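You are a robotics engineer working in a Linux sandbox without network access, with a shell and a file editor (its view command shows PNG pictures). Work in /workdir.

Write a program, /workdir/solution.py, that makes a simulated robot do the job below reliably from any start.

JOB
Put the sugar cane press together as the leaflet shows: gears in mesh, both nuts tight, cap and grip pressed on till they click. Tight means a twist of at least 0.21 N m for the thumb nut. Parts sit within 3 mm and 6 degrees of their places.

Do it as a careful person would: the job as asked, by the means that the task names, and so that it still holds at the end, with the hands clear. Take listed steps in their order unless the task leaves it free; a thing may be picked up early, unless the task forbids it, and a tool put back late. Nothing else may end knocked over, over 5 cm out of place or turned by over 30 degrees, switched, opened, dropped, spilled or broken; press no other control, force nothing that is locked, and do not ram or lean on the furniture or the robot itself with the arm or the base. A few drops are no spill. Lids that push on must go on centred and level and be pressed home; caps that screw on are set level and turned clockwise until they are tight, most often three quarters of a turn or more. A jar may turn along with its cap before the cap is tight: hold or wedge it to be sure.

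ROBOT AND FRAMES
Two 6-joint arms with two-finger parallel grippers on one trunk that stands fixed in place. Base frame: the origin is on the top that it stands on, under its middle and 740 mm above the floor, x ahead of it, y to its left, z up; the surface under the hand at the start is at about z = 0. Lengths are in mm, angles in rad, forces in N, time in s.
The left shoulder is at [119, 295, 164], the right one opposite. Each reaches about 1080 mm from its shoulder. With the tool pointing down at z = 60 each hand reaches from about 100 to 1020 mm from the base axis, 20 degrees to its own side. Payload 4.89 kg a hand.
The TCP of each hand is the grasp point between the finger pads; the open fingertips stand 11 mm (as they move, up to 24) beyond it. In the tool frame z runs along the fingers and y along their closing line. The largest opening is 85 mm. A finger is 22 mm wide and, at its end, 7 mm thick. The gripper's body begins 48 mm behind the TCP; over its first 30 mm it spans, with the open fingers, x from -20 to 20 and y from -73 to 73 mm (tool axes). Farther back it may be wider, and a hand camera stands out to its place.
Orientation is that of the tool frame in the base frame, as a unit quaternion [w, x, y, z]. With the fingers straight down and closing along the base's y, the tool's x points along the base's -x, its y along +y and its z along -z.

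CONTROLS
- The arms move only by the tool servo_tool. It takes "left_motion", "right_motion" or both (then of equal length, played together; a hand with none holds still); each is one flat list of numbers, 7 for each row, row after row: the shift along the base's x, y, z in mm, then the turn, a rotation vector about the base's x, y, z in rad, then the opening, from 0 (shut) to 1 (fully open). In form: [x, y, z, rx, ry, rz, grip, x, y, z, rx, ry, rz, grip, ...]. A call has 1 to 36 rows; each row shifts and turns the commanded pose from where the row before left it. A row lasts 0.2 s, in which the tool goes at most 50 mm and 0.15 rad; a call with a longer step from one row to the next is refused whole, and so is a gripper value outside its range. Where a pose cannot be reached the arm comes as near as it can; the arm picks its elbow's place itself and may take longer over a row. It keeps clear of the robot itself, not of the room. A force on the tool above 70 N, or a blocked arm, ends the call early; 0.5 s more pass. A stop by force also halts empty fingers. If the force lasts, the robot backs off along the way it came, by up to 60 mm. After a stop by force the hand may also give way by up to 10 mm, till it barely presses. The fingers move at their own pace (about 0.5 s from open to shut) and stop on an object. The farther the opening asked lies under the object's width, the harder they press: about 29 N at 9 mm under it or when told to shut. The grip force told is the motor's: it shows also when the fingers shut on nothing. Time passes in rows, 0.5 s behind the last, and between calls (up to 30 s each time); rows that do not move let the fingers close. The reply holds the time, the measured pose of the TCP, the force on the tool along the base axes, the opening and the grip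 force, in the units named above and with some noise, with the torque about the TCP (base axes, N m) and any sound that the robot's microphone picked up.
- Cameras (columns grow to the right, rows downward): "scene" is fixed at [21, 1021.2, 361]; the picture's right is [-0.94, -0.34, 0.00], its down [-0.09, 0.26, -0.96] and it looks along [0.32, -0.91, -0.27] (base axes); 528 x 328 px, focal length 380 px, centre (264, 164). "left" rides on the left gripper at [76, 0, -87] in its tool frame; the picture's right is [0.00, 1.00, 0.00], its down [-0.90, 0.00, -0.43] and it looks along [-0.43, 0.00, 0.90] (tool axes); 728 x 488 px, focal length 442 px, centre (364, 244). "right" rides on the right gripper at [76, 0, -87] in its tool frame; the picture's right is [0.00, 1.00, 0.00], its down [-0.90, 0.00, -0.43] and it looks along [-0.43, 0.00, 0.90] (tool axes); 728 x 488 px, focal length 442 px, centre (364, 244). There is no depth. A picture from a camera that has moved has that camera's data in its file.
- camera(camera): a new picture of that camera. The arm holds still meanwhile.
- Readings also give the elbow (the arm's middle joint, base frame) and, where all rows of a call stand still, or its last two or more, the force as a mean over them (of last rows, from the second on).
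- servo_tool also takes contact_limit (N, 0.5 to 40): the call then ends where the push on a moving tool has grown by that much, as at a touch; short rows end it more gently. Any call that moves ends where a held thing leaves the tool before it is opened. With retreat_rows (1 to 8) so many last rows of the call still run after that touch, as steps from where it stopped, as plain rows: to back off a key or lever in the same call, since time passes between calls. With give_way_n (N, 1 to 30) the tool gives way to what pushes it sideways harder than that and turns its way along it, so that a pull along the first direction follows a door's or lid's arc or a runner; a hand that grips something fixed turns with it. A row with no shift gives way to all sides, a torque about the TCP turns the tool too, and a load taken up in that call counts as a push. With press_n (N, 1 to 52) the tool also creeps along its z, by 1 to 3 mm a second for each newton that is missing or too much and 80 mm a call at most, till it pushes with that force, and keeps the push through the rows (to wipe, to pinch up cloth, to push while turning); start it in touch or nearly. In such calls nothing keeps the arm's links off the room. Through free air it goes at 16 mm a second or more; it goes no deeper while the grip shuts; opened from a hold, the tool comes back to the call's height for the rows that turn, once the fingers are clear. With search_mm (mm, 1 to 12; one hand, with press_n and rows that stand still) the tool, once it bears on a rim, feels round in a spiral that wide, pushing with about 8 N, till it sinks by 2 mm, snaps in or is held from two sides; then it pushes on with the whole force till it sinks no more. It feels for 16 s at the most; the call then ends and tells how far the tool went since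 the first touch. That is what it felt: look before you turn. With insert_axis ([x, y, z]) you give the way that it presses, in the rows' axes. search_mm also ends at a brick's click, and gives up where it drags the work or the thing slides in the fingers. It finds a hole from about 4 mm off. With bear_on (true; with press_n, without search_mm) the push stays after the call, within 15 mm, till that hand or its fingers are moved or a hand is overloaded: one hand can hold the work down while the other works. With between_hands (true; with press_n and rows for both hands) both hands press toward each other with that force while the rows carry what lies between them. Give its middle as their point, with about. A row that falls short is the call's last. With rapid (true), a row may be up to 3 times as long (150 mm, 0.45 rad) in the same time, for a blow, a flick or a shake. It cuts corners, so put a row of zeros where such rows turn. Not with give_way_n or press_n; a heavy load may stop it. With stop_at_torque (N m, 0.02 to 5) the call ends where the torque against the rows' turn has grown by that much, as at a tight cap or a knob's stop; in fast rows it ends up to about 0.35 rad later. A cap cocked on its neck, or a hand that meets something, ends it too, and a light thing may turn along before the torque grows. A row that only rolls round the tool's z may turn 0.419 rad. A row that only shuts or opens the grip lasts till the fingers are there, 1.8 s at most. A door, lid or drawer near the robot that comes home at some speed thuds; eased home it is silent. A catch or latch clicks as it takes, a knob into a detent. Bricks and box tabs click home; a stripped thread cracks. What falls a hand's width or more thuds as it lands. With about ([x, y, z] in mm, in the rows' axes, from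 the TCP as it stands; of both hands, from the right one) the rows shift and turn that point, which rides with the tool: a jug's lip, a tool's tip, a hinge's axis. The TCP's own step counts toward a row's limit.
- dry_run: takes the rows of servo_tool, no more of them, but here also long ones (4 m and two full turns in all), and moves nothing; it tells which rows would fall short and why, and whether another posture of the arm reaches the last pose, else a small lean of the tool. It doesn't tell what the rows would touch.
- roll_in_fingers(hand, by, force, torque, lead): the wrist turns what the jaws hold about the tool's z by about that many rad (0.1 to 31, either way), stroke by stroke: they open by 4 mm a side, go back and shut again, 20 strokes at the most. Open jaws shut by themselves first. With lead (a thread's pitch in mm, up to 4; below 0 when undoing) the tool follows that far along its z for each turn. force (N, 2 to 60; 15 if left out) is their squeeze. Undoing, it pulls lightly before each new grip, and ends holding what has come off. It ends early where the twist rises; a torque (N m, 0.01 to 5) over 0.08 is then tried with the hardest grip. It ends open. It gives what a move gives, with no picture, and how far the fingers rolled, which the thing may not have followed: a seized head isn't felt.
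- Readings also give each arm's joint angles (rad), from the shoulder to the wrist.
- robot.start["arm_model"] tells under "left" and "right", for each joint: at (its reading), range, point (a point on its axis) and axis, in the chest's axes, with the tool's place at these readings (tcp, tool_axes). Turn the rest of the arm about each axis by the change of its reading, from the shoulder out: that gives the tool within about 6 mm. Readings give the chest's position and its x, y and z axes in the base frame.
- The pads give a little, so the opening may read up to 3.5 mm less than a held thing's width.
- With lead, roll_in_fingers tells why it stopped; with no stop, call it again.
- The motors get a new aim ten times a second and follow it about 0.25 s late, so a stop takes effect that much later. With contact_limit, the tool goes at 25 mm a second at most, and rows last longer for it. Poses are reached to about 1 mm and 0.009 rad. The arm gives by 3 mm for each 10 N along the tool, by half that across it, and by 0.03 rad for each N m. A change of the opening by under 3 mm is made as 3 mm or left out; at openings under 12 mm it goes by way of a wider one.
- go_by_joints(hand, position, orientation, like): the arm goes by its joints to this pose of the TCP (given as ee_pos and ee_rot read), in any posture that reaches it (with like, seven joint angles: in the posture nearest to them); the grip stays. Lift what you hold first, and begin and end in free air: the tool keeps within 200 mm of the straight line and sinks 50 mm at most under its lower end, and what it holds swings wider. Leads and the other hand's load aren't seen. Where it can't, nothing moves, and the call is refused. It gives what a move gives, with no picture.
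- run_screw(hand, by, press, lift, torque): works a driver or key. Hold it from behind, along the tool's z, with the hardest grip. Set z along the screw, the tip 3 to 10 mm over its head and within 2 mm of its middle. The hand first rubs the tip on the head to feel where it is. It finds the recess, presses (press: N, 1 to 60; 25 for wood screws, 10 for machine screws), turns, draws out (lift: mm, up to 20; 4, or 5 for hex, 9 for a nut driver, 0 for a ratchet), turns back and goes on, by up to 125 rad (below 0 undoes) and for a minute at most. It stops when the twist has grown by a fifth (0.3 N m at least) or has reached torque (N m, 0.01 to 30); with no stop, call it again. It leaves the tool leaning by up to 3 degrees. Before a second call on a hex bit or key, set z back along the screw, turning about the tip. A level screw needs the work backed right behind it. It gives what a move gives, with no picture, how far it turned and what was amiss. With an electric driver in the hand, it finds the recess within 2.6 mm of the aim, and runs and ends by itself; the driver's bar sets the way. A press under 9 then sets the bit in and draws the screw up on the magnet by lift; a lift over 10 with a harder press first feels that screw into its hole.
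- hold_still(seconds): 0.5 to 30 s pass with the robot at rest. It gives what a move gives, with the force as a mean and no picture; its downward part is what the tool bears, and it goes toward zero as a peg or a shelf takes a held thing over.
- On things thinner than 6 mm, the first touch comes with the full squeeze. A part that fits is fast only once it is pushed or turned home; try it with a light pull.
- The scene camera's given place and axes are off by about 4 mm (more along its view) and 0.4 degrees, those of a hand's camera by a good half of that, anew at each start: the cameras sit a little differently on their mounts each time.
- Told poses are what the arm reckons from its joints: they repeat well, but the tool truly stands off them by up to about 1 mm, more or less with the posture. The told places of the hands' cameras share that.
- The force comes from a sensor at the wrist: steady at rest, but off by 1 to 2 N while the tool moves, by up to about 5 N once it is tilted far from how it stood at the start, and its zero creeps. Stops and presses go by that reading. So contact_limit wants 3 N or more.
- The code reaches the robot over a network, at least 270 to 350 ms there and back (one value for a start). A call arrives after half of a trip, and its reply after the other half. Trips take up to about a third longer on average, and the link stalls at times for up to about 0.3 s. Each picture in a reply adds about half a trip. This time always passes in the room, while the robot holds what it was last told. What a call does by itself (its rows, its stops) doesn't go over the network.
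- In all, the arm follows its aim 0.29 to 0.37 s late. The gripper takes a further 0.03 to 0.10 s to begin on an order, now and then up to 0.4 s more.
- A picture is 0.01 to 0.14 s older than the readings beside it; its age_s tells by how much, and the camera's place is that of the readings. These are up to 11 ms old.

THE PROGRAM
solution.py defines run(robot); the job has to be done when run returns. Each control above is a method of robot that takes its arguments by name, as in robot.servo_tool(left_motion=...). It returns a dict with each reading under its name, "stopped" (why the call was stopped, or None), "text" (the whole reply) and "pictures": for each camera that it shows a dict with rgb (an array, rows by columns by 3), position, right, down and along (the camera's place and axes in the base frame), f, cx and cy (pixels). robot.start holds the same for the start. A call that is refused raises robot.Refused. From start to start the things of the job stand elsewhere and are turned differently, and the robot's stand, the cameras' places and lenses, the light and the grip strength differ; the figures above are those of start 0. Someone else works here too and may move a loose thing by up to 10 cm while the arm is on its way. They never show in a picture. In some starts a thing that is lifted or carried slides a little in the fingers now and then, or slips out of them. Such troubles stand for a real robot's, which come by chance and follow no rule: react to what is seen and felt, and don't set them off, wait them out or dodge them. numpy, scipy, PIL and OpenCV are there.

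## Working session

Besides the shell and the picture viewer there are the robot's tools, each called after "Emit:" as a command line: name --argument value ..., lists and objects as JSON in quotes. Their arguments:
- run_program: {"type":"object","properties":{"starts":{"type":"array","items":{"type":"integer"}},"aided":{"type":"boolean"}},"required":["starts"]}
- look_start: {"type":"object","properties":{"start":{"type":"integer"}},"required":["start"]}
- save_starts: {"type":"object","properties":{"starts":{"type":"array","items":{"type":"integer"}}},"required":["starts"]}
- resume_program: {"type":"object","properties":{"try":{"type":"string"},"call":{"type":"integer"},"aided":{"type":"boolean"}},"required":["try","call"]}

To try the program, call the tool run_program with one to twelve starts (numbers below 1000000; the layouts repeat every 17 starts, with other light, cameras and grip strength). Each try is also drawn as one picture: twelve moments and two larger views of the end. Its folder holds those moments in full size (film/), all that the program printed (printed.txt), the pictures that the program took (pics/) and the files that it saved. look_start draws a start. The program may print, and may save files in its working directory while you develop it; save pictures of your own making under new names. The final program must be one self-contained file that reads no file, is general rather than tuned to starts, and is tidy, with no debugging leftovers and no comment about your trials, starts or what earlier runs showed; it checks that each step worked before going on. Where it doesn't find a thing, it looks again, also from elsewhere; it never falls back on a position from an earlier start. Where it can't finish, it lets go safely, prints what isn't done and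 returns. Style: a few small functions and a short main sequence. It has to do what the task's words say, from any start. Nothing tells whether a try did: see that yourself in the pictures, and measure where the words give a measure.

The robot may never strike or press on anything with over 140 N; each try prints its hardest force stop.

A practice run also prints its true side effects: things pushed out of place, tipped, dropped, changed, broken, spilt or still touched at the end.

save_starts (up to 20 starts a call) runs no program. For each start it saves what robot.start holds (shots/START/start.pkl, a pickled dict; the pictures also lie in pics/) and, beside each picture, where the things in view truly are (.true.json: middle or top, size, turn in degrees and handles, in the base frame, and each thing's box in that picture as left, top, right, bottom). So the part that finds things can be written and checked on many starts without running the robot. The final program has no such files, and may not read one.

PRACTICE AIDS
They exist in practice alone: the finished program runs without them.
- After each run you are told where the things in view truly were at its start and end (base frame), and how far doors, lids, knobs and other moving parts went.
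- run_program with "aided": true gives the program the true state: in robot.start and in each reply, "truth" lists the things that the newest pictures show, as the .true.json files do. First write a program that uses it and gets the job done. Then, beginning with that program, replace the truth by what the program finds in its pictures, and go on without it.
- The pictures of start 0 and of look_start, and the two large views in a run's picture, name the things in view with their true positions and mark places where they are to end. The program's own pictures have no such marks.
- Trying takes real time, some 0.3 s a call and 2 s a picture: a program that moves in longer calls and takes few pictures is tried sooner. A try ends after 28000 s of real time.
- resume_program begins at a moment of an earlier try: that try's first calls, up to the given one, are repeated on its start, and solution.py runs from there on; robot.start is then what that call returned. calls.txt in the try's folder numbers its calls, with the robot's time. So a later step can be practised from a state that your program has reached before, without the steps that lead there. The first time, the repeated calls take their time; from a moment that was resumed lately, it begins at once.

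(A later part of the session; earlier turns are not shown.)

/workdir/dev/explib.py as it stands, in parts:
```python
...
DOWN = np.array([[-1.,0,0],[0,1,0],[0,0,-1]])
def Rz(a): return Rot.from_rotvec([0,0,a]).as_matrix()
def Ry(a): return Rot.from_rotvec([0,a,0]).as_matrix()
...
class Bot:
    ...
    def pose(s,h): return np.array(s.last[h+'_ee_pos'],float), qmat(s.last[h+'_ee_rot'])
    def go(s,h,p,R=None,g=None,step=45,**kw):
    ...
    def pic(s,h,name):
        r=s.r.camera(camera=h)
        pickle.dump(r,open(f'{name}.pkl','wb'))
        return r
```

Emit:
run_program --starts '[0]' --aided true

```text
start 0: the program ran to its end; ended at 33 s after 23 calls; force stops 0; side effects: none; picture: runs/003_start0/film.png
truly, at the start (base frame, mm): juice pan middle [397.0, -205.0, 8.0], turned -117.0 degrees; side roller middle [638.0, 456.0, 23.0], turned 90.0 degrees; drive roller middle [436.0, 554.0, 67.0], turned -92.0 degrees; side roller middle [523.0, 553.0, 58.0], turned 20.0 degrees; spacer tube middle [404.0, 324.0, 52.0], turned -102.0 degrees; washer middle [427.0, 432.0, 18.0], turned -102.0 degrees; spacer tube middle [392.0, 266.0, 52.0], turned -102.0 degrees; washer middle [417.0, 383.0, 18.0], turned -102.0 degrees; top plate middle [564.0, -138.0, 5.0], turned -86.0 degrees; bronze bushing middle [470.0, 68.0, 7.0], turned 144.0 degrees; gear wheel middle [226.0, 527.0, 7.0], turned 0.0 degrees; bronze bushing middle [305.0, 155.0, 7.0], turned 64.0 degrees; gear wheel middle [181.0, 387.0, 7.0], turned 120.0 degrees; gear wheel middle [242.0, 143.0, 7.0], turned 91.0 degrees; thumb nut middle [276.0, 456.0, 7.0], turned -33.0 degrees; thumb nut middle [562.0, 192.0, 7.0], turned -62.0 degrees
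truly, at the end (base frame, mm): juice pan middle [397.0, -205.0, 8.0], turned -117.0 degrees; side roller middle [638.0, 456.0, 23.0], turned 90.0 degrees; drive roller middle [436.0, 554.0, 67.0], turned -92.0 degrees; side roller middle [523.0, 553.0, 58.0], turned 20.0 degrees; spacer tube middle [404.0, 324.0, 52.0], turned -102.0 degrees; washer middle [427.0, 432.0, 18.0], turned -102.0 degrees; spacer tube middle [392.0, 266.0, 52.0], turned -102.0 degrees; washer middle [417.0, 383.0, 18.0], turned -102.0 degrees; top plate middle [564.0, -138.0, 5.0], turned -86.0 degrees; bronze bushing middle [470.0, 68.0, 7.0], turned 144.0 degrees; gear wheel middle [226.0, 527.0, 7.0], turned 0.0 degrees; bronze bushing middle [305.0, 155.0, 7.0], turned 64.0 degrees; gear wheel middle [181.0, 387.0, 7.0], turned 120.0 degrees; gear wheel middle [242.0, 143.0, 7.0], turned 91.0 degrees; thumb nut middle [276.0, 456.0, 7.0], turned -33.0 degrees; thumb nut middle [562.0, 192.0, 7.0], turned -62.0 degrees
 [470.0, 68.0, 7.0], 'size': [29.0, 29.0, 14.0], 'yaw': 144.0, 'tilt': 0, 'foot_top_z': [0.0, 14.0]}, {'name': 'gear wheel', 'centre': [226.0, 527.0, 7.0], 'size': [55.0, 55.0, 14.0], 'yaw': 0.0, 'tilt': 0, 'foot_top_z': [0.0, 14.0]}, {'name': 'bronze bushing', 'centre': [305.0, 155.0, 7.0], 'size': [29.0, 29.0, 14.0], 'yaw': 64.0, 'tilt': 0, 'foot_top_z': [0.0, 14.0]}, {'name': 'gear wheel', 'centre': [181.0, 387.0, 7.0], 'size': [55.0, 55.0, 14.0], 'yaw': 120.0, 'tilt': 0, 'foot_top_z': [0.0, 14.0]}, {'name': 'gear wheel', 'centre': [242.0, 143.0, 7.0], 'size': [55.0, 55.0, 14.0], 'yaw': 91.0, 'tilt': 0, 'foot_top_z': [0.0, 14.0]}, {'name': 'thumb nut', 'centre': [276.0, 456.0, 7.0], 'size': [28.0, 28.0, 14.0], 'yaw': -33.0, 'tilt': 0, 'foot_top_z': [0.0, 14.0]}, {'name':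 'thumb nut', 'centre': [562.0, 192.0, 7.0], 'size': [28.0, 28.0, 14.0], 'yaw': -62.0, 'tilt': 0, 'foot_top_z': [0.0, 14.0]}]
go left [400 500 350] err [-0.1  0.3 -0.7] t 1.2 None []
go right [450 -50 350] err [-0.5 -0.4 -0.3] t 2.7 None []
time_s: 2.7
left_ee_pos: [399.8, 499.8, 350.4]
left_ee_rot: [0.0, 0.0, 1.0, 0.0]
left_ft_force: [0.3, -0.3, 0.1]
left_moment: [0.04, 0.04, 0.0]
left_opening: 85.1
left_grip_force: 0.0
left_joint angles: [-0.625, -0.405, 0.0, 1.88, 1.473, 1.571, -0.625]
left_elbow: [-72.0, 316.0, 554.9]
right_ee_pos: [449.5, -50.4, 349.7]
right_ee_rot: [0.002, 0.001, 1.0, -0.001]
right_ft_force: [0.2, 0.0, 0.1]
right_moment: [-0.02, 0.05, 0.01]
right_opening: 85.1
right_grip_force: 0.1
right_joint angles: [0.508, 0.065, 0.0, 1.497, 1.566, 1.573, 0.51]
right_elbow: [81.0, -399.9, 588.3]
right joints allow a turn about the tool's z of: [2.443, -3.491]
chest position: [0.1, 0.1, 164.1]
chest axes: [[1.0, -0.0001, 0.0], [0.0001, 1.0, 0.0], [0.0, 0.0, 1.0]]
go right [509.4  65.  257.8] err [0.75 0.7  0.14] t 4.6 None []
taken
go right [692.5 -65.  310.5] err [ 0.35 -0.1  -0.16] t 7.4 None []
go right [692.5  65.  310.5] err [-0.45 -0.5   0.14] t 9.5 None []
go right [692.5 195.  310.5] err [1.05 0.   0.24] t 12.5 None []
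go right [652.  -65.  230.4] err [0.25 1.4  0.24] t 16.1 None []
go right [652.   65.  230.4] err [-0.15 -1.    0.04] t 18.9 None []
go right [652.  195.  230.4] err [-0.55  0.5  -0.36] t 20.9 None []
go right [616.  -65.  159.2] err [0.25 0.8  0.34] t 24.5 None []
go right [616.   65.  159.2] err [-1.05  0.6  -0.46] t 26.5 None []
go right [616.  195.  159.2] err [ 0.95 -1.5   0.64] t 29.4 None []
go right [450 -50 350] err [-0.3  0.1 -0.1] t 32.6 None []
```

```bash
cd /workdir; ls runs/003_start0 runs/003_start0/pics; cat runs/003_start0/calls.txt | head -30; python3 -c "
from PIL import Image
import pickle,numpy as np
r=pickle.load(open('runs/003_start0/leaf.pkl','rb'))
print(r.keys()); print({k:v for k,v in r['pictures']['right'].items() if k!='rgb'})
Image.fromarray(r['pictures']['right']['rgb'][::-1,::-1]).resize((1456,976),Image.LANCZOS).save('pics/leaf.png')
o=Image.new('RGB',(728*3,488*3))
for k in range(9):
    r=pickle.load(open(f'runs/003_start0/leaf{k}.pkl','rb'))
    im=Image.fromarray(r['pictures']['right']['rgb'][::-1,::-1])
    im.resize((1456,976),Image.LANCZOS).save(f'pics/leaf{k}.png')
    o.paste(im,((2-k%3)*728,(k//3)*488))
o.save('pics/leafall.png')
"
```

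```text
runs/003_start0:
calls.txt
film
film.png
leaf.pkl
leaf0.pkl
leaf1.pkl
leaf2.pkl
leaf3.pkl
leaf4.pkl
leaf5.pkl
leaf6.pkl
leaf7.pkl
leaf8.pkl
pics
printed.txt
solution.py

runs/003_start0/pics:
000_left.json
000_left.png
000_right.json
000_right.png
000_scene.json
000_scene.png
004_right.json
004_right.png
007_right.json
007_right.png
009_right.json
009_right.png
012_right.json
012_right.png
014_right.json
014_right.png
017_right.json
017_right.png
019_right.json
019_right.png
022_right.json
022_right.png
024_right.json
024_right.png
026_right.json
026_right.png
1 1.2 s servo_tool
2 2.7 s servo_tool
3 4.6 s servo_tool
4 4.9 s camera
5 7.4 s servo_tool
6 7.7 s camera
7 9.5 s servo_tool
8 9.8 s camera
9 12.5 s servo_tool
10 12.8 s camera
11 16.1 s servo_tool
12 16.4 s camera
13 18.9 s servo_tool
14 19.2 s camera
15 20.9 s servo_tool
16 21.2 s camera
17 24.5 s servo_tool
18 24.8 s camera
19 26.5 s servo_tool
20 26.9 s camera
21 29.4 s servo_tool
22 29.7 s camera
23 32.6 s servo_tool
dict_keys(['stopped', 'text', 'taken', 'truth', 'pictures'])
{'position': array([398. ,  65.6, 281.7]), 'right': array([6.0e-04, 1.0e+00, 2.3e-03]), 'down': array([ 0.4663, -0.0023,  0.8846]), 'along': array([ 8.846e-01,  5.000e-04, -4.663e-01]), 'f': 442.1, 'cx': 364.0, 'cy': 244.0, 'age_s': 0.035}
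```

View /workdir/pics/leafall.png

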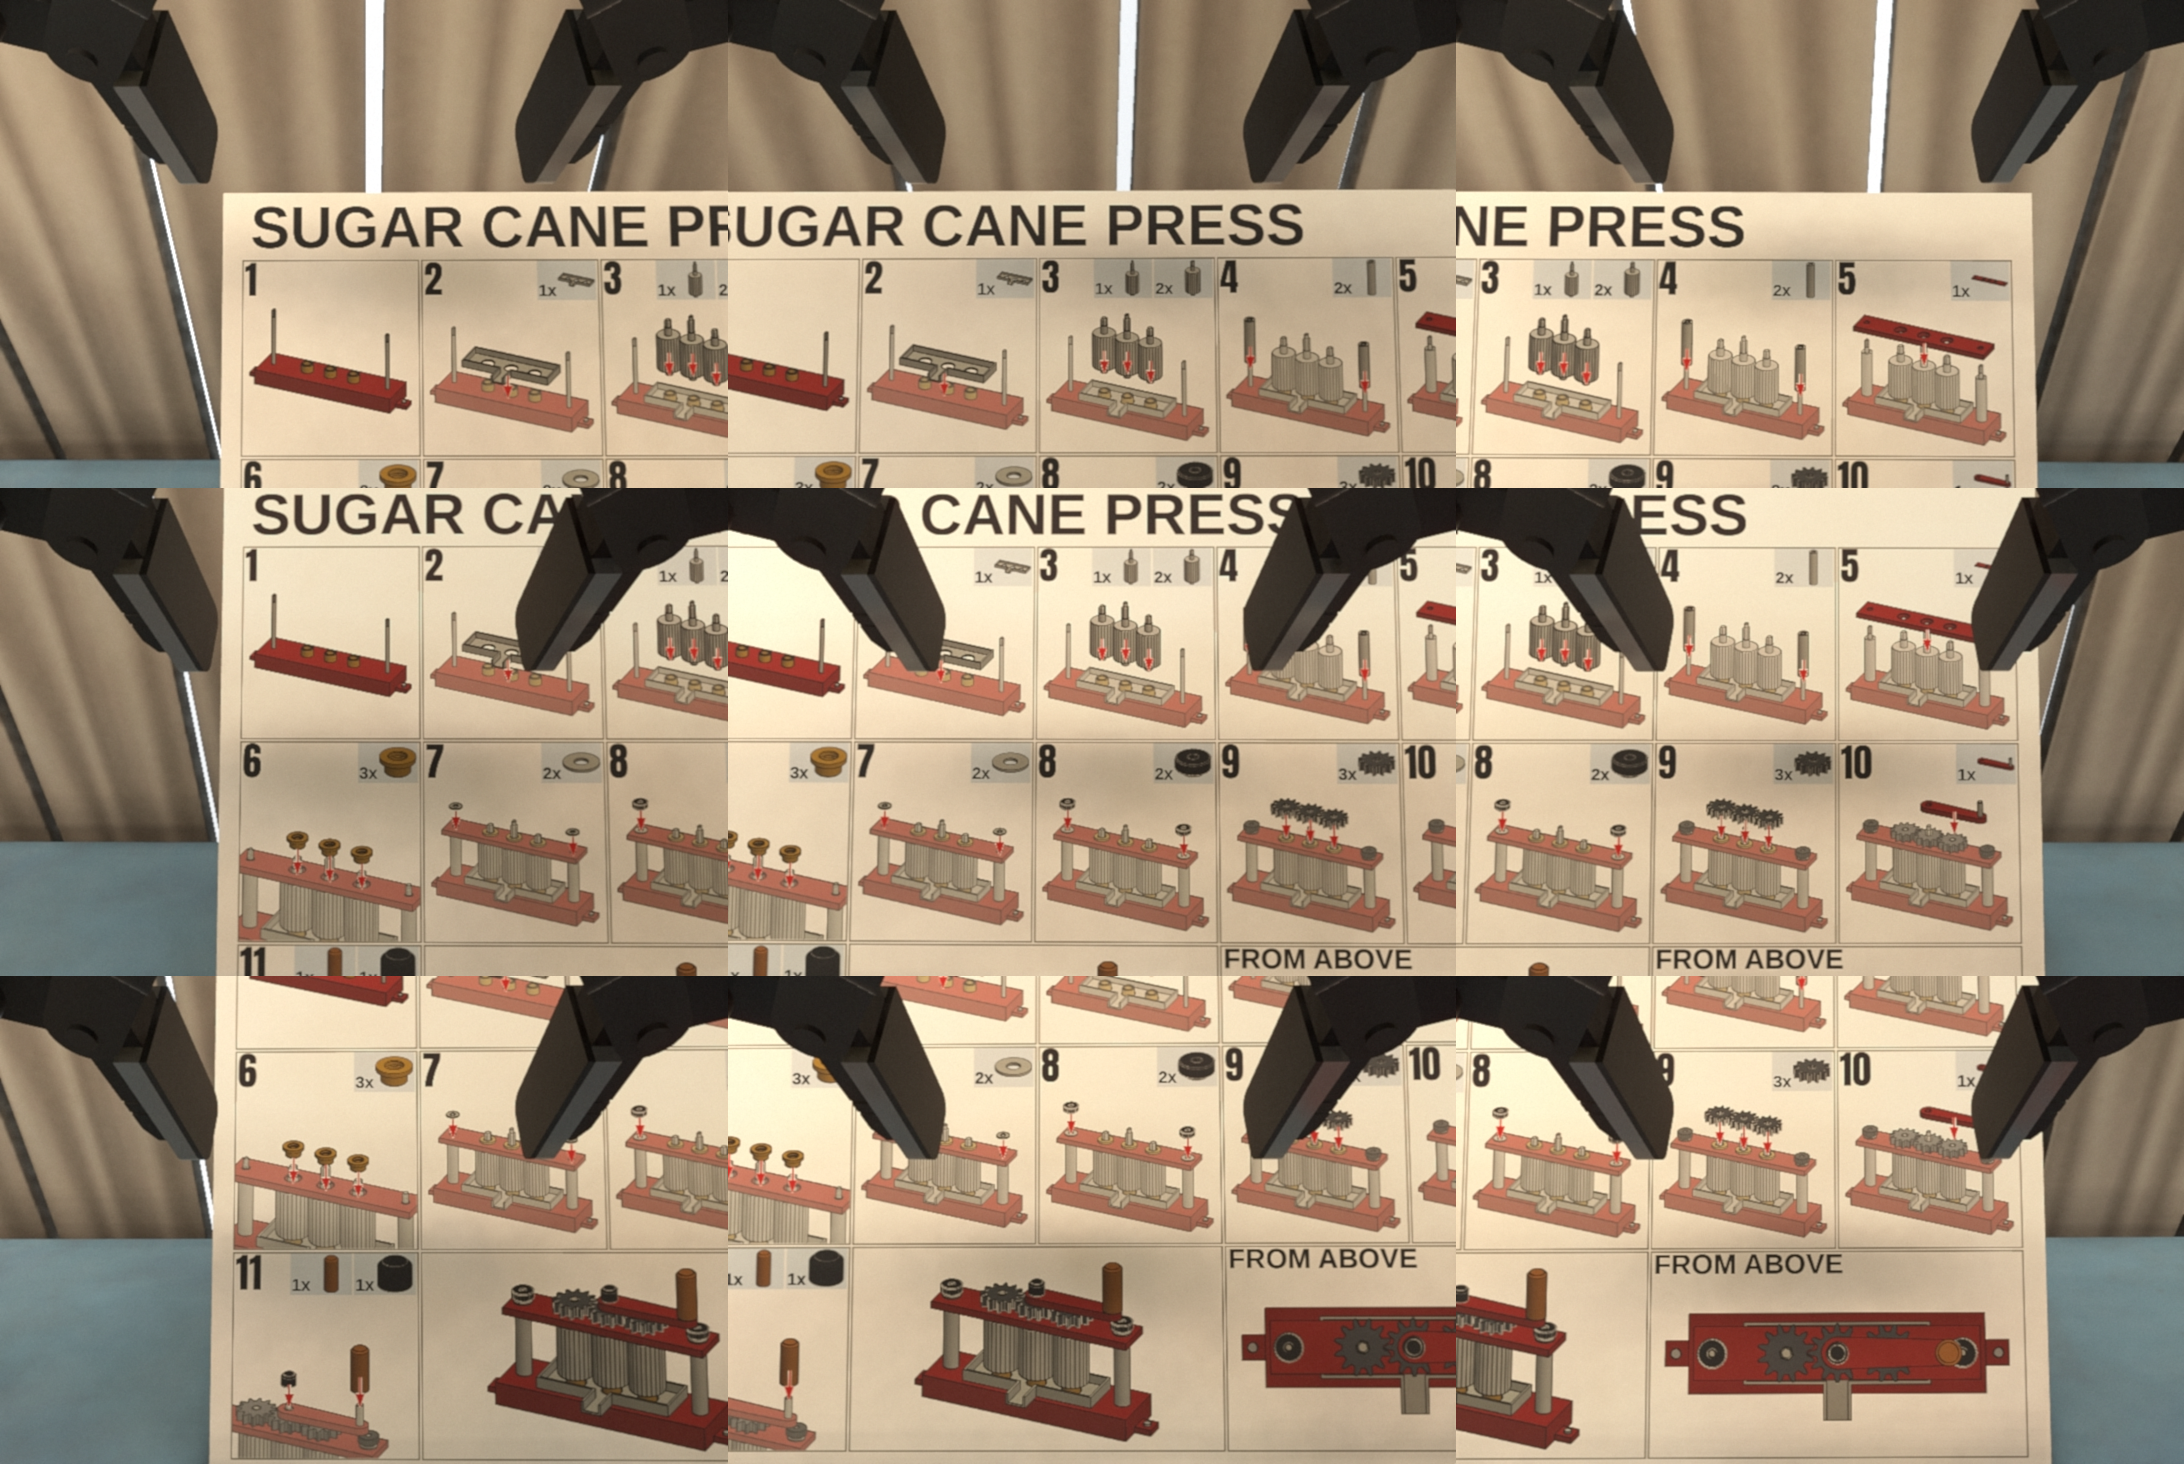

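```bash
cd /workdir; cat dev/explib.py > solution.py; cat >> solution.py <<'EOF'
def run(robot):
    b=Bot(robot)
    R=Ry(np.radians(15))@DOWN
    cam=np.array([76,0,-87.])
    k=0
    b.go('right',[450,-450,380],DOWN)
    for x,y in ((500,420),(280,420),(280,100),(500,100)):
        r=b.go('left',np.array([x-80,y,480])-R@cam,R)
        print(r['text'])
        b.pic('left',f'sv{k}'); k+=1
    b.go('left',[450,450,380],DOWN)
    for x,y in ((500,-380),(280,-380),(280,-100),(500,-100)):
        r=b.go('right',np.array([x-80,y,480])-R@cam,R)
        print(r['text'])
        b.pic('right',f'sv{k}'); k+=1
EOF
```

```text
(no output)
```

Emit:
run_program --starts '[0]' --aided true

```text
start 0: the program ran to its end; ended at 25 s after 18 calls; force stops 0; side effects: none; picture: runs/004_start0/film.png
truly, at the start (base frame, mm): juice pan middle [397.0, -205.0, 8.0], turned -117.0 degrees; side roller middle [638.0, 456.0, 23.0], turned 90.0 degrees; drive roller middle [436.0, 554.0, 67.0], turned -92.0 degrees; side roller middle [523.0, 553.0, 58.0], turned 20.0 degrees; spacer tube middle [404.0, 324.0, 52.0], turned -102.0 degrees; washer middle [427.0, 432.0, 18.0], turned -102.0 degrees; spacer tube middle [392.0, 266.0, 52.0], turned -102.0 degrees; washer middle [417.0, 383.0, 18.0], turned -102.0 degrees; top plate middle [564.0, -138.0, 5.0], turned -86.0 degrees; bronze bushing middle [470.0, 68.0, 7.0], turned 144.0 degrees; gear wheel middle [226.0, 527.0, 7.0], turned 0.0 degrees; bronze bushing middle [305.0, 155.0, 7.0], turned 64.0 degrees; gear wheel middle [181.0, 387.0, 7.0], turned 120.0 degrees; gear wheel middle [242.0, 143.0, 7.0], turned 91.0 degrees; thumb nut middle [276.0, 456.0, 7.0], turned -33.0 degrees; thumb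 nut middle [562.0, 192.0, 7.0], turned -62.0 degrees
truly, at the end (base frame, mm): juice pan middle [397.0, -205.0, 8.0], turned -117.0 degrees; side roller middle [638.0, 456.0, 23.0], turned 90.0 degrees; drive roller middle [436.0, 554.0, 67.0], turned -92.0 degrees; side roller middle [523.0, 553.0, 58.0], turned 20.0 degrees; spacer tube middle [404.0, 324.0, 52.0], turned -102.0 degrees; washer middle [427.0, 432.0, 18.0], turned -102.0 degrees; spacer tube middle [392.0, 266.0, 52.0], turned -102.0 degrees; washer middle [417.0, 383.0, 18.0], turned -102.0 degrees; top plate middle [564.0, -138.0, 5.0], turned -86.0 degrees; bronze bushing middle [470.0, 68.0, 7.0], turned 144.0 degrees; gear wheel middle [226.0, 527.0, 7.0], turned 0.0 degrees; bronze bushing middle [305.0, 155.0, 7.0], turned 64.0 degrees; gear wheel middle [181.0, 387.0, 7.0], turned 120.0 degrees; gear wheel middle [242.0, 143.0, 7.0], turned 91.0 degrees; thumb nut middle [276.0, 456.0, 7.0], turned -33.0 degrees; thumb nut middle [562.0, 192.0, 7.0], turned -62.0 degrees
1.0]]
go right [ 250.9 -380.   376.3] err [-0.19  0.2  -0.59] t 19.0 None []
time_s: 19.0
left_ee_pos: [449.7, 449.6, 380.7]
left_ee_rot: [-0.002, 0.0, 1.0, 0.001]
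left_ft_force: [0.2, 0.0, 0.2]
left_moment: [-0.02, 0.01, 0.01]
left_opening: 85.1
left_grip_force: 0.1
left_joint angles: [-0.424, -0.288, 0.0, 1.728, 1.436, 1.573, -0.422]
left_elbow: [-47.0, 364.2, 572.0]
right_ee_pos: [250.7, -379.8, 375.7]
right_ee_rot: [-0.131, 0.0, 0.991, 0.003]
right_ft_force: [1.0, 0.0, 0.3]
right_moment: [0.01, 0.13, 0.0]
right_opening: 85.1
right_grip_force: 0.0
right_joint angles: [-0.398, -0.627, 0.0, 1.871, 0.998, 1.667, -0.386]
right_elbow: [-166.8, -317.0, 507.7]
right joints allow a turn about the tool's z of: [3.316, -2.618]
chest position: [0.0, 0.1, 164.1]
chest axes: [[1.0, -0.0001, 0.0], [0.0001, 1.0, 0.0], [0.0, 0.0, 1.0]]
go right [ 250.9 -100.   376.3] err [-0.49  0.    0.21] t 21.8 None []
time_s: 21.8
left_ee_pos: [449.7, 449.8, 380.7]
left_ee_rot: [-0.002, -0.001, 1.0, 0.001]
left_ft_force: [0.2, 0.0, 0.2]
left_moment: [-0.03, 0.01, 0.01]
left_opening: 85.1
left_grip_force: 0.1
left_joint angles: [-0.424, -0.288, 0.0, 1.728, 1.438, 1.574, -0.422]
left_elbow: [-47.0, 364.2, 572.0]
right_ee_pos: [250.4, -100.0, 376.5]
right_ee_rot: [-0.132, -0.001, 0.991, -0.005]
right_ft_force: [0.6, -1.3, 0.1]
right_moment: [0.15, 0.07, -0.03]
right_opening: 85.1
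right_grip_force: 0.0
right_joint angles: [0.571, -0.232, 0.0, 1.662, 1.199, 1.436, 0.553]
right_elbow: [-26.1, -467.0, 578.0]
right joints allow a turn about the tool's z of: [2.443, -3.491]
chest position: [0.1, 0.1, 164.1]
chest axes: [[1.0, 0.0, 0.0], [0.0, 1.0, 0.0], [0.0, 0.0, 1.0]]
go right [ 470.9 -100.   376.3] err [ 0.91 -0.2   0.71] t 24.2 None []
time_s: 24.2
left_ee_pos: [449.7, 449.8, 380.7]
left_ee_rot: [-0.001, -0.001, 1.0, 0.001]
left_ft_force: [0.0, 0.1, 0.5]
left_moment: [-0.05, -0.01, -0.01]
left_opening: 85.1
left_grip_force: 0.0
left_joint angles: [-0.424, -0.288, 0.0, 1.728, 1.438, 1.574, -0.422]
left_elbow: [-47.1, 364.0, 571.0]
right_ee_pos: [471.8, -100.2, 377.0]
right_ee_rot: [-0.131, -0.001, 0.991, 0.005]
right_ft_force: [0.5, -0.2, -0.5]
right_moment: [0.01, 0.08, 0.01]
right_opening: 85.1
right_grip_force: 0.1
right_joint angles: [0.353, 0.164, 0.0, 1.276, 1.196, 1.473, 0.339]
right_elbow: [122.9, -388.9, 582.9]
right joints allow a turn about the tool's z of: [2.618, -3.316]
chest position: [0.1, 0.1, 164.1]
chest axes: [[1.0, 0.0001, 0.0], [-0.0001, 1.0, 0.0], [0.0, 0.0, 1.0]]
```

```bash
cd /workdir; python3 -c "
from PIL import Image
import pickle,numpy as np
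o=Image.new('RGB',(728*3,488*2))
for j,k in enumerate([1,2,6,0,3,7]):
    r=pickle.load(open(f'runs/004_start0/sv{k}.pkl','rb'))
    im=Image.fromarray(list(r['pictures'].values())[0]['rgb'])
    o.paste(im,((2-j%3)*728,(j//3)*488))
o.save('pics/m.png')
seen=set()
for k in range(8):
    r=pickle.load(open(f'runs/004_start0/sv{k}.pkl','rb'))
    t=r['truth']
    for x in (t['things'] if isinstance(t,dict) else t):
        key=(x['name'],tuple(x['centre']))
        if key not in seen: seen.add(key); print(x)
"
```

```text
{'name': 'juice pan', 'centre': [397.0, -205.0, 8.0], 'size': [176.0, 91.0, 15.0], 'yaw': -117.0, 'tilt': 0, 'foot_top_z': [0.0, 15.0]}
{'name': 'side roller', 'centre': [638.0, 456.0, 23.0], 'size': [46.0, 46.0, 116.0], 'yaw': 90.0, 'tilt': 90, 'foot_top_z': [-8.0, 53.0]}
{'name': 'drive roller', 'centre': [436.0, 554.0, 67.0], 'size': [46.0, 46.0, 134.0], 'yaw': -92.0, 'tilt': 0, 'foot_top_z': [0.0, 134.0]}
{'name': 'side roller', 'centre': [523.0, 553.0, 58.0], 'size': [46.0, 46.0, 116.0], 'yaw': 20.0, 'tilt': 0, 'foot_top_z': [0.0, 116.0]}
{'name': 'spacer tube', 'centre': [404.0, 324.0, 52.0], 'size': [20.0, 19.0, 89.0], 'yaw': -102.0, 'tilt': 0, 'foot_top_z': [8.0, 97.0]}
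{'name': 'washer', 'centre': [427.0, 432.0, 18.0], 'size': [24.0, 23.0, 2.0], 'yaw': -102.0, 'tilt': 0, 'foot_top_z': [17.0, 19.0]}
{'name': 'spacer tube', 'centre': [392.0, 266.0, 52.0], 'size': [20.0, 19.0, 89.0], 'yaw': -102.0, 'tilt': 0, 'foot_top_z': [8.0, 97.0]}
{'name': 'washer', 'centre': [417.0, 383.0, 18.0], 'size': [24.0, 23.0, 2.0], 'yaw': -102.0, 'tilt': 0, 'foot_top_z': [17.0, 19.0]}
{'name': 'top plate', 'centre': [564.0, -138.0, 5.0], 'size': [270.0, 50.0, 10.0], 'yaw': -86.0, 'tilt': 0, 'foot_top_z': [0.0, 10.0]}
{'name': 'bronze bushing', 'centre': [470.0, 68.0, 7.0], 'size': [29.0, 29.0, 14.0], 'yaw': 144.0, 'tilt': 0, 'foot_top_z': [0.0, 14.0]}
{'name': 'gear wheel', 'centre': [226.0, 527.0, 7.0], 'size': [55.0, 55.0, 14.0], 'yaw': 0.0, 'tilt': 0, 'foot_top_z': [0.0, 14.0]}
{'name': 'bronze bushing', 'centre': [305.0, 155.0, 7.0], 'size': [29.0, 29.0, 14.0], 'yaw': 64.0, 'tilt': 0, 'foot_top_z': [0.0, 14.0]}
{'name': 'gear wheel', 'centre': [181.0, 387.0, 7.0], 'size': [55.0, 55.0, 14.0], 'yaw': 120.0, 'tilt': 0, 'foot_top_z': [0.0, 14.0]}
{'name': 'gear wheel', 'centre': [242.0, 143.0, 7.0], 'size': [55.0, 55.0, 14.0], 'yaw': 91.0, 'tilt': 0, 'foot_top_z': [0.0, 14.0]}
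{'name': 'thumb nut', 'centre': [276.0, 456.0, 7.0], 'size': [28.0, 28.0, 14.0], 'yaw': -33.0, 'tilt': 0, 'foot_top_z': [0.0, 14.0]}
{'name': 'thumb nut', 'centre': [562.0, 192.0, 7.0], 'size': [28.0, 28.0, 14.0], 'yaw': -62.0, 'tilt': 0, 'foot_top_z': [0.0, 14.0]}
{'name': 'bronze bushing', 'centre': [113.0, -160.0, 7.0], 'size': [29.0, 29.0, 14.0], 'yaw': -129.0, 'tilt': 0, 'foot_top_z': [0.0, 14.0]}
{'name': 'press crank', 'centre': [199.0, -195.0, 20.0], 'size': [130.0, 30.0, 40.0], 'yaw': 115.0, 'tilt': 0, 'foot_top_z': [0.0, 40.0]}
```

View /workdir/pics/m.png

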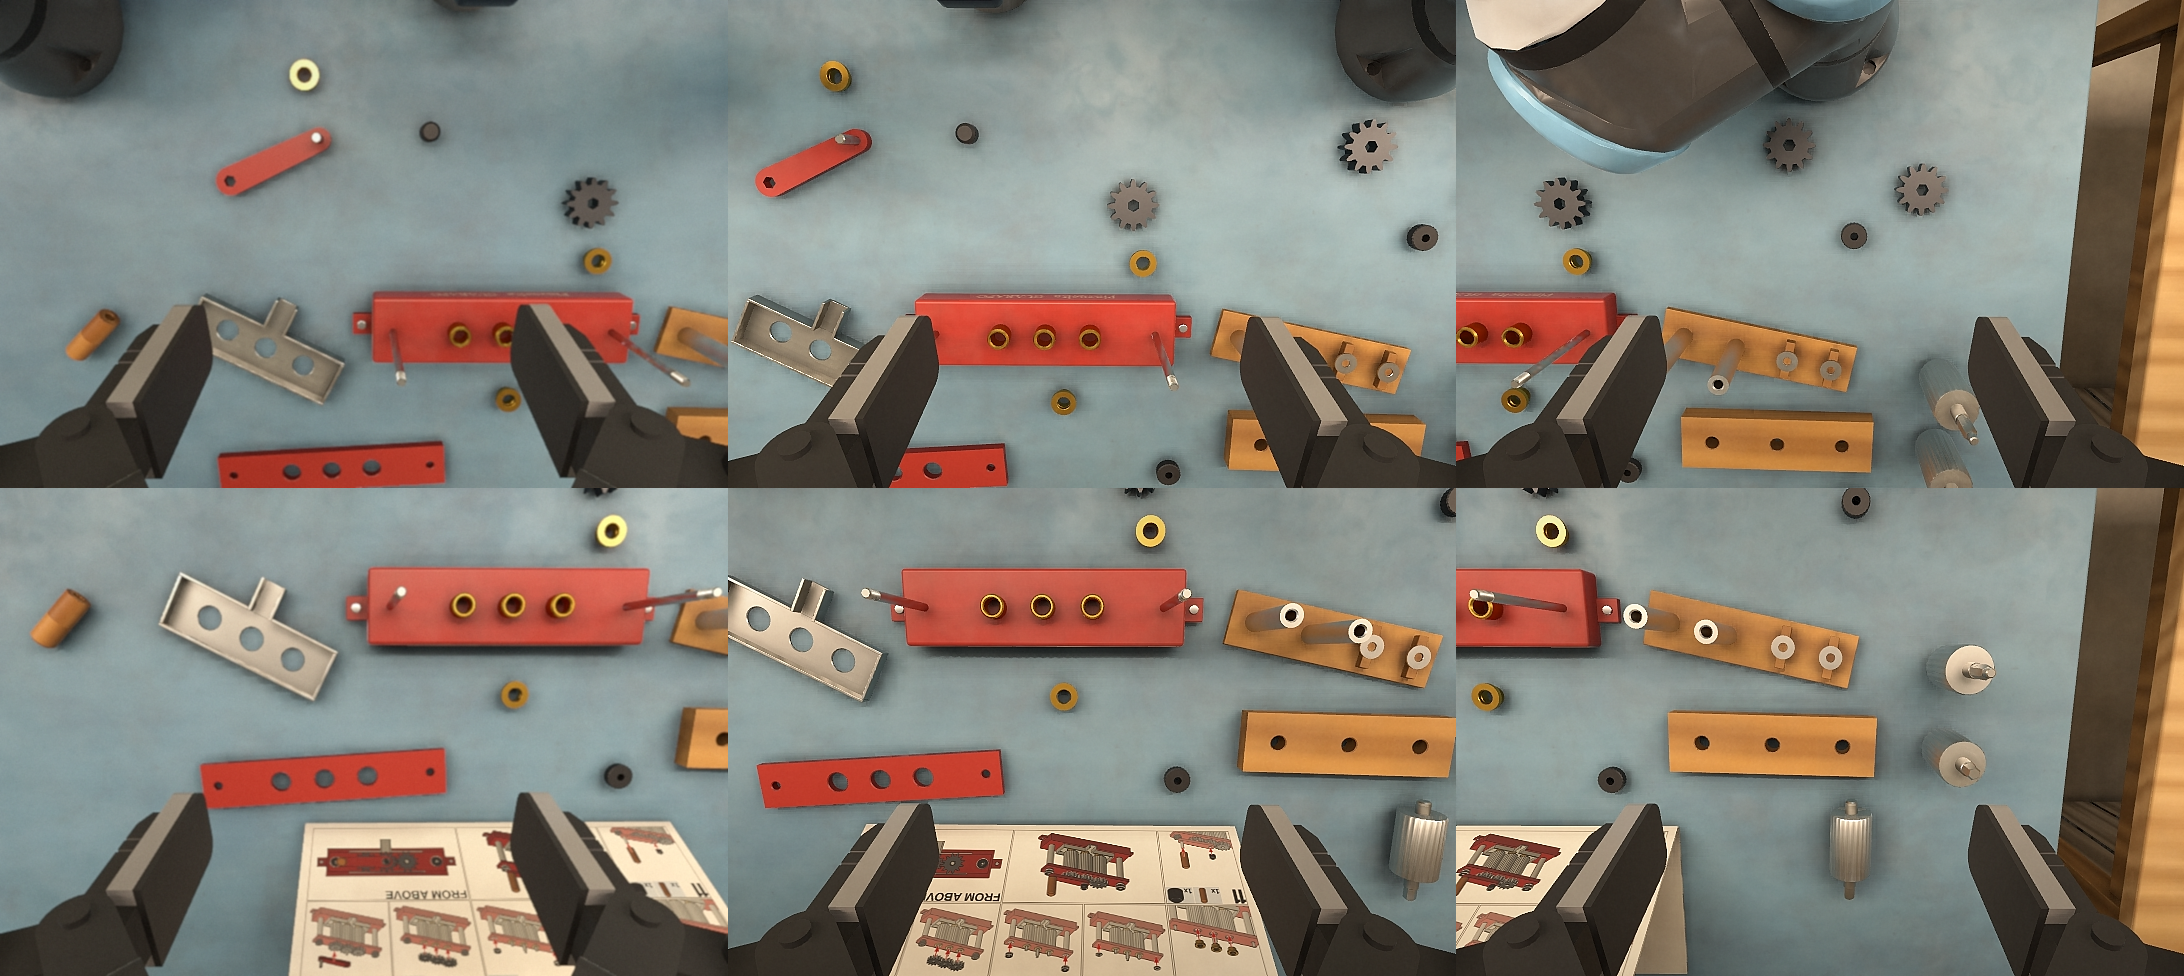

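```bash
cd /workdir; cat > dev/tools.py <<'EOF'
import numpy as np, pickle, json, cv2, glob
from PIL import Image
def load(path):
    if path.endswith('.pkl'):
        r=pickle.load(open(path,'rb')); return list(r['pictures'].values())[0]
    d=json.load(open(path.replace('.png','.json'))); d={k:(np.array(v) if isinstance(v,list) else v) for k,v in d.items()}
    d['rgb']=np.array(Image.open(path).convert('RGB')); return d
def axes(p): return np.array([p['right'],p['down'],p['along']])
def proj(p,X):
    c=(np.asarray(X,float)-p['position'])@axes(p).T
    return np.stack([p['cx']+p['f']*c[...,0]/c[...,2],p['cy']+p['f']*c[...,1]/c[...,2]],-1)
def ray(p,u,v): return np.array([(u-p['cx'])/p['f'],(v-p['cy'])/p['f'],1])@axes(p)
def back(p,u,v,z):
    d=ray(p,u,v); return p['position']+d*(z-p['position'][2])/d[2]
def tri(obs):
    A=np.zeros((3,3)); b=np.zeros(3)
    for p,u,v in obs:
        d=ray(p,u,v); d/=np.linalg.norm(d); M=np.eye(3)-np.outer(d,d); A+=M; b+=M@p['position']
    return np.linalg.solve(A,b)
def plane(p,o,ex,ey,w,h,s=8,grid=5):
    """picture of the plane through o with axes ex (right), ey (down), w x h mm, s px/mm"""
    a=(np.arange(int(w*s))+.5)/s-w/2; b=(np.arange(int(h*s))+.5)/s-h/2
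    X=np.array(o,float)+a[None,:,None]*np.array(ex,float)+b[:,None,None]*np.array(ey,float)
    uv=(proj(p,X)-.5).astype(np.float32)
    im=cv2.remap(p['rgb'],uv[...,0],uv[...,1],cv2.INTER_CUBIC)
    if grid:
        ov=im.copy()
        for t in np.arange(-400,401,grid):
            x=int(round((t+w/2)*s)); y=int(round((t+h/2)*s)); c=(255,255,0) if t%(2*grid)==0 else (0,255,0)
            cv2.line(ov,(x,0),(x,im.shape[0]),c,1); cv2.line(ov,(0,y),(im.shape[1],y),c,1)
        im=cv2.addWeighted(im,.78,ov,.22,0)
        for t in np.arange(-400,401,2*grid):
            x=int(round((t+w/2)*s)); y=int(round((t+h/2)*s))
            cv2.putText(im,str(t),(x+1,10),0,.35,(255,255,0),1); cv2.putText(im,str(t),(0,y-1),0,.35,(255,255,0),1)
    return im
def top(p,c,w,h,s=8,yaw=0,grid=5):
    ca,sa=np.cos(yaw),np.sin(yaw)
    return plane(p,c,[-sa,ca,0],[ca,sa,0],w,h,s,grid)
def side(p,c,w,h,s=8,grid=5):
    d=np.array(c,float)-p['position']; d[2]=0; d/=np.linalg.norm(d)
    return plane(p,c,[d[1],-d[0],0],[0,0,-1],w,h,s,grid)
def sheet(ims,cols,path='/workdir/pics/m.png',labels=None):
    H=max(i.shape[0] for i in ims); W=max(i.shape[1] for i in ims); rows=-(-len(ims)//cols)
    o=np.zeros((rows*H,cols*W,3),np.uint8)
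    for k,i in enumerate(ims):
        if i.ndim==2: i=np.dstack([i]*3)
        o[(k//cols)*H:(k//cols)*H+i.shape[0],(k%cols)*W:(k%cols)*W+i.shape[1]]=i
        if labels: cv2.putText(o,str(labels[k]),((k%cols)*W+4,(k//cols)*H+H-6),0,.5,(255,255,0),1)
    Image.fromarray(o).save(path)
EOF
cd dev; python3 -c "
from tools import *
P=[load(f'../runs/004_start0/sv{k}.pkl') for k in range(8)]
print('rod R',tri([(P[7],400,592-488),(P[3],866-728,594-488),(P[6],401,380)]))
print('rod L',tri([(P[7],718,594-488),(P[3],1185-728,594-488),(P[2],1173-728,384),(P[0],1505-1456,594-488)]))
print('boss',tri([(P[7],512,606-488),(P[3],1042-728,606-488),(P[2],1044-728,338)]))
print('cap',tri([(P[6],430,131),(P[2],966-728,133)]))
print('grip',tri([(P[6],92,335),(P[7],60,618-488)]))
print('holder',tri([(P[0],1772-1456,744-488),(P[3],1349-728,745-488),(P[1],1777-1456,444)]))
"
```

```text
rod R [378.8762394  -69.96739477 136.4723555 ]
rod L [380.07339263 173.07412985 127.61487365]
boss [379.65864735  48.8727379   38.00331022]
cap [167.04952477 -32.25173402   3.75205797]
grip [ 389.13410051 -404.96087043   12.37953235]
holder [519.32543148 369.67774253  18.54461856]
```

```bash
cd /workdir; cat >> dev/explib.py <<'EOF'
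CAM=np.array([76,0,-87.]); CT=np.arctan2(0.43,0.903)
def view(b,h,name,t,dist,el,az):
    """camera axis on t from dist; el from vertical (deg), looking toward azimuth az (deg)"""
    R=Rz(np.radians(az))@Ry(CT-np.radians(el))@DOWN
    al=R@np.array([-np.sin(CT),0,np.cos(CT)])
    p=np.array(t,float)-al*dist-R@CAM
    p0,_=b.pose(h)
    b.go(h,[p0[0],p0[1],max(p0[2],220)])
    b.go(h,[p[0],p[1],max(p[2],220)],R)
    b.go(h,p,R)
    b.go(h,p,R)
    b.pic(h,name)
EOF
cat dev/explib.py > solution.py; cat >> solution.py <<'EOF'
def run(robot):
    b=Bot(robot)
    b.go('right',[450,-450,380],DOWN)
    L='left'; Rr='right'
    view(b,L,'gear_t',[226,527,14],150,0,0)
    view(b,L,'gear_s',[226,527,7],170,60,90)
    view(b,L,'nut_t',[276,456,14],150,0,0)
    view(b,L,'nut_s',[276,456,7],160,60,90)
    view(b,L,'drive_t',[436,554,134],150,0,0)
    view(b,L,'drive_s1',[436,554,105],170,70,45)
    view(b,L,'drive_s2',[436,554,30],200,66,45)
    view(b,L,'side_t',[523,553,116],150,0,0)
    view(b,L,'lying_t',[638,456,23],190,0,0)
    view(b,L,'washer_t',[427,432,19],170,0,90)
    view(b,L,'washer_s',[422,410,19],180,55,0)
    view(b,L,'spacer_t',[404,324,97],150,0,0)
    view(b,L,'spacer_s',[398,295,55],220,60,0)
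    view(b,L,'holder_t',[519,370,20],260,0,0)
    view(b,L,'rod_t',[380,170,135],150,0,0)
    view(b,L,'rod_s',[380,170,120],160,70,0)
    view(b,L,'boss_t',[380,50,40],170,0,0)
    view(b,L,'boss_s',[380,50,35],180,60,0)
    view(b,L,'base_s',[380,50,60],300,60,0)
    view(b,L,'bush_t',[305,155,14],150,0,0)
    view(b,L,'bush_s',[305,155,7],160,62,-20)
    b.go('left',b.pose(L)[0]+[0,0,200])
    b.go('left',[450,450,380],DOWN)
    view(b,Rr,'pan_t',[397,-205,8],200,0,-27)
    view(b,Rr,'pan_s',[397,-205,8],200,55,-27)
    view(b,Rr,'pan_s2',[397,-205,8],200,55,63)
    view(b,Rr,'plate_t',[564,-138,10],230,0,0)
    view(b,Rr,'crank_t',[199,-195,10],190,0,0)
    view(b,Rr,'crank_s',[199,-195,15],190,55,100)
    view(b,Rr,'cap_t',[167,-32,16],150,0,0)
    view(b,Rr,'cap_s',[167,-32,8],160,58,90)
    view(b,Rr,'grip_t',[389,-405,12],160,0,0)
    view(b,Rr,'grip_s',[389,-405,12],180,58,-35)
    view(b,Rr,'grip_s2',[389,-405,12],180,40,145)
EOF
```

```text
(no output)
```

Emit:
run_program --starts '[0]'

```text
start 0: the program ran to its end; ended at 238 s after 163 calls; force stops 2, the hardest at 88 N; side effects: none; picture: runs/005_start0/film.png
truly, at the start (base frame, mm): juice pan middle [397.0, -205.0, 8.0], turned -117.0 degrees; side roller middle [638.0, 456.0, 23.0], turned 90.0 degrees; drive roller middle [436.0, 554.0, 67.0], turned -92.0 degrees; side roller middle [523.0, 553.0, 58.0], turned 20.0 degrees; spacer tube middle [404.0, 324.0, 52.0], turned -102.0 degrees; washer middle [427.0, 432.0, 18.0], turned -102.0 degrees; spacer tube middle [392.0, 266.0, 52.0], turned -102.0 degrees; washer middle [417.0, 383.0, 18.0], turned -102.0 degrees; top plate middle [564.0, -138.0, 5.0], turned -86.0 degrees; bronze bushing middle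 [470.0, 68.0, 7.0], turned 144.0 degrees; gear wheel middle [226.0, 527.0, 7.0], turned 0.0 degrees; bronze bushing middle [305.0, 155.0, 7.0], turned 64.0 degrees; gear wheel middle [181.0, 387.0, 7.0], turned 120.0 degrees; gear wheel middle [242.0, 143.0, 7.0], turned 91.0 degrees; thumb nut middle [276.0, 456.0, 7.0], turned -33.0 degrees; thumb nut middle [562.0, 192.0, 7.0], turned -62.0 degrees
truly, at the end (base frame, mm): juice pan middle [397.0, -205.0, 8.0], turned -117.0 degrees; side roller middle [638.0, 456.0, 23.0], turned 90.0 degrees; drive roller middle [436.0, 554.0, 67.0], turned -92.0 degrees; side roller middle [523.0, 553.0, 58.0], turned 20.0 degrees; spacer tube middle [404.0, 324.0, 52.0], turned -102.0 degrees; washer middle [427.0, 432.0, 18.0], turned -102.0 degrees; spacer tube middle [392.0, 266.0, 52.0], turned -102.0 degrees; washer middle [417.0, 383.0, 18.0], turned -102.0 degrees; top plate middle [564.0, -138.0, 5.0], turned -86.0 degrees; bronze bushing middle [470.0, 68.0, 7.0], turned 144.0 degrees; gear wheel middle [226.0, 527.0, 7.0], turned 0.0 degrees; bronze bushing middle [305.0, 155.0, 7.0], turned 64.0 degrees; gear wheel middle [181.0, 387.0, 7.0], turned 120.0 degrees; gear wheel middle [242.0, 143.0, 7.0], turned 91.0 degrees; thumb nut middle [276.0, 456.0, 7.0], turned -33.0 degrees; thumb nut middle [562.0, 192.0, 7.0], turned -62.0 degrees
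ght [ 372.1 -253.8  220. ] err [-0.41  0.04  0.8 ] t 172.1 None []
go right [ 372.1 -253.8   84.5] err [ 0.49  0.34 -0.89] t 173.9 None []
go right [ 372.1 -253.8   84.5] err [-0.51 -0.06  0.61] t 175.0 None []
go right [ 371.6 -253.9  220. ] err [ 0.1 -1.   0.3] t 177.0 None []
go right [ 595.2 -138.   220. ] err [-0.31  0.6  -0.6 ] t 180.1 None []
go right [ 595.2 -138.   128.8] err [ 0.29 -0.7   0.32] t 181.6 None []
go right [ 595.2 -138.   128.8] err [0.09 0.1  0.52] t 182.9 None []
go right [ 595.3 -137.9  220. ] err [0.2 0.  0.3] t 184.9 None []
go right [ 230.2 -195.   220. ] err [-0.51  0.5  -0.9 ] t 187.6 None []
go right [ 230.2 -195.    88.8] err [ 0.39 -0.3   0.52] t 189.1 None []
go right [ 230.2 -195.    88.8] err [ 0.09  0.6  -0.38] t 190.2 None []
go right [ 230.3 -194.4  220. ] err [-0.5 -0.2  1. ] t 192.2 None []
go right [ 207.1 -240.9  220. ] err [ 2.8   4.12 -0.1 ] t 195.9 None []
go right [ 207.1 -240.9   85.8] err [  2.8    4.02 134.15] t 197.0 None []
go right [ 207.1 -240.9   85.8] err [  2.8    4.02 134.15] t 198.1 None []
go right [ 209.9 -236.9  220. ] err [ 0.   0.  -0.1] t 199.7 None []
go right [198.2 -32.  220. ] err [-0.21  0.7  -0.2 ] t 203.2 None []
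go right [198.2 -32.   54.8] err [-0.01 -0.3  -0.68] t 204.9 None []
go right [198.2 -32.   54.8] err [ 0.49 -0.2   0.62] t 206.0 None []
go right [198.7 -32.2 220. ] err [-0.2  0.1 -0.5] t 208.2 None []
go right [167.  -56.8 220. ] err [-0.3   0.12 -1.  ] t 211.8 None []
go right [167.  -56.8  60.3] err [ 0.1   0.52 14.28] t 213.5 None []
go right [167.  -56.8  60.3] err [ 0.1   0.52 14.38] t 214.6 None []
go right [167.1 -56.3 220. ] err [-0.7 -0.8 -0.7] t 216.8 None []
go right [ 420.2 -405.   220. ] err [ 0.79 -0.3   0.8 ] t 220.2 None []
go right [ 420.2 -405.    60.8] err [-0.81  0.3  -0.68] t 221.9 None []
go right [ 420.2 -405.    60.8] err [ 0.49 -0.4   0.82] t 223.1 None []
go right [ 420.7 -405.4  220. ] err [ 0.2  0.2 -0.6] t 225.3 None []
go right [ 354.8 -381.   220. ] err [-0.07  0.13  1.1 ] t 228.0 None []
go right [ 354.8 -381.    74.9] err [7.300e-01 3.000e-02 6.078e+01] t 229.4 None []
go right [ 354.8 -381.    74.9] err [5.300e-01 3.000e-02 6.078e+01] t 230.6 None []
go right [ 355.3 -381.   220. ] err [-0.2  0.3  0.5] t 232.5 None []
go right [ 405.6 -416.6  220. ] err [-35.43  25.14  -0.1 ] t 235.0 None []
go right [ 405.6 -416.6   84.7] err [-35.73  24.74 134.35] t 236.1 None []
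go right [ 405.6 -416.6   84.7] err [-34.13  24.04 132.75] t 237.2 None []
```

```bash
cd /workdir/dev; grep -v "None" ../runs/005_start0/printed.txt | cut -c1-300; cat ../runs/005_start0/calls.txt | grep -v -e "servo_tool$" -e "camera$"; python3 -c "
from tools import *
names='gear_t gear_s nut_t nut_s drive_t drive_s1 drive_s2 side_t lying_t washer_t washer_s spacer_t'.split()
sheet([cv2.resize(load(f'../runs/005_start0/{n}.pkl')['rgb'][::-1,::-1],None,fx=.7,fy=.7,interpolation=cv2.INTER_AREA) for n in names],4,labels=names)
names='spacer_s holder_t rod_t rod_s boss_t boss_s base_s bush_t bush_s pan_t pan_s pan_s2 plate_t crank_t crank_s cap_t cap_s grip_t grip_s grip_s2'.split()
sheet([cv2.resize(load(f'../runs/005_start0/{n}.pkl')['rgb'][::-1,::-1],None,fx=.6,fy=.6,interpolation=cv2.INTER_AREA) for n in names],5,'/workdir/pics/m2.png',labels=names)
"
```

```text
go left [336.2 155.   52.8] err [ 0.49  0.6  39.92] t 140.2 stopped in row 4 (left hand): the force on the tool passed its limit at 70 N (the readings are from after the stop); the commanded pose is now the measured one []
go left [336.2 155.   52.8] err [ 3.49  2.   35.62] t 141.4 stopped in row 1 (left hand): the force on the tool passed its limit at 88 N (the readings are from after the stop); the commanded pose is now the measured one []
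```

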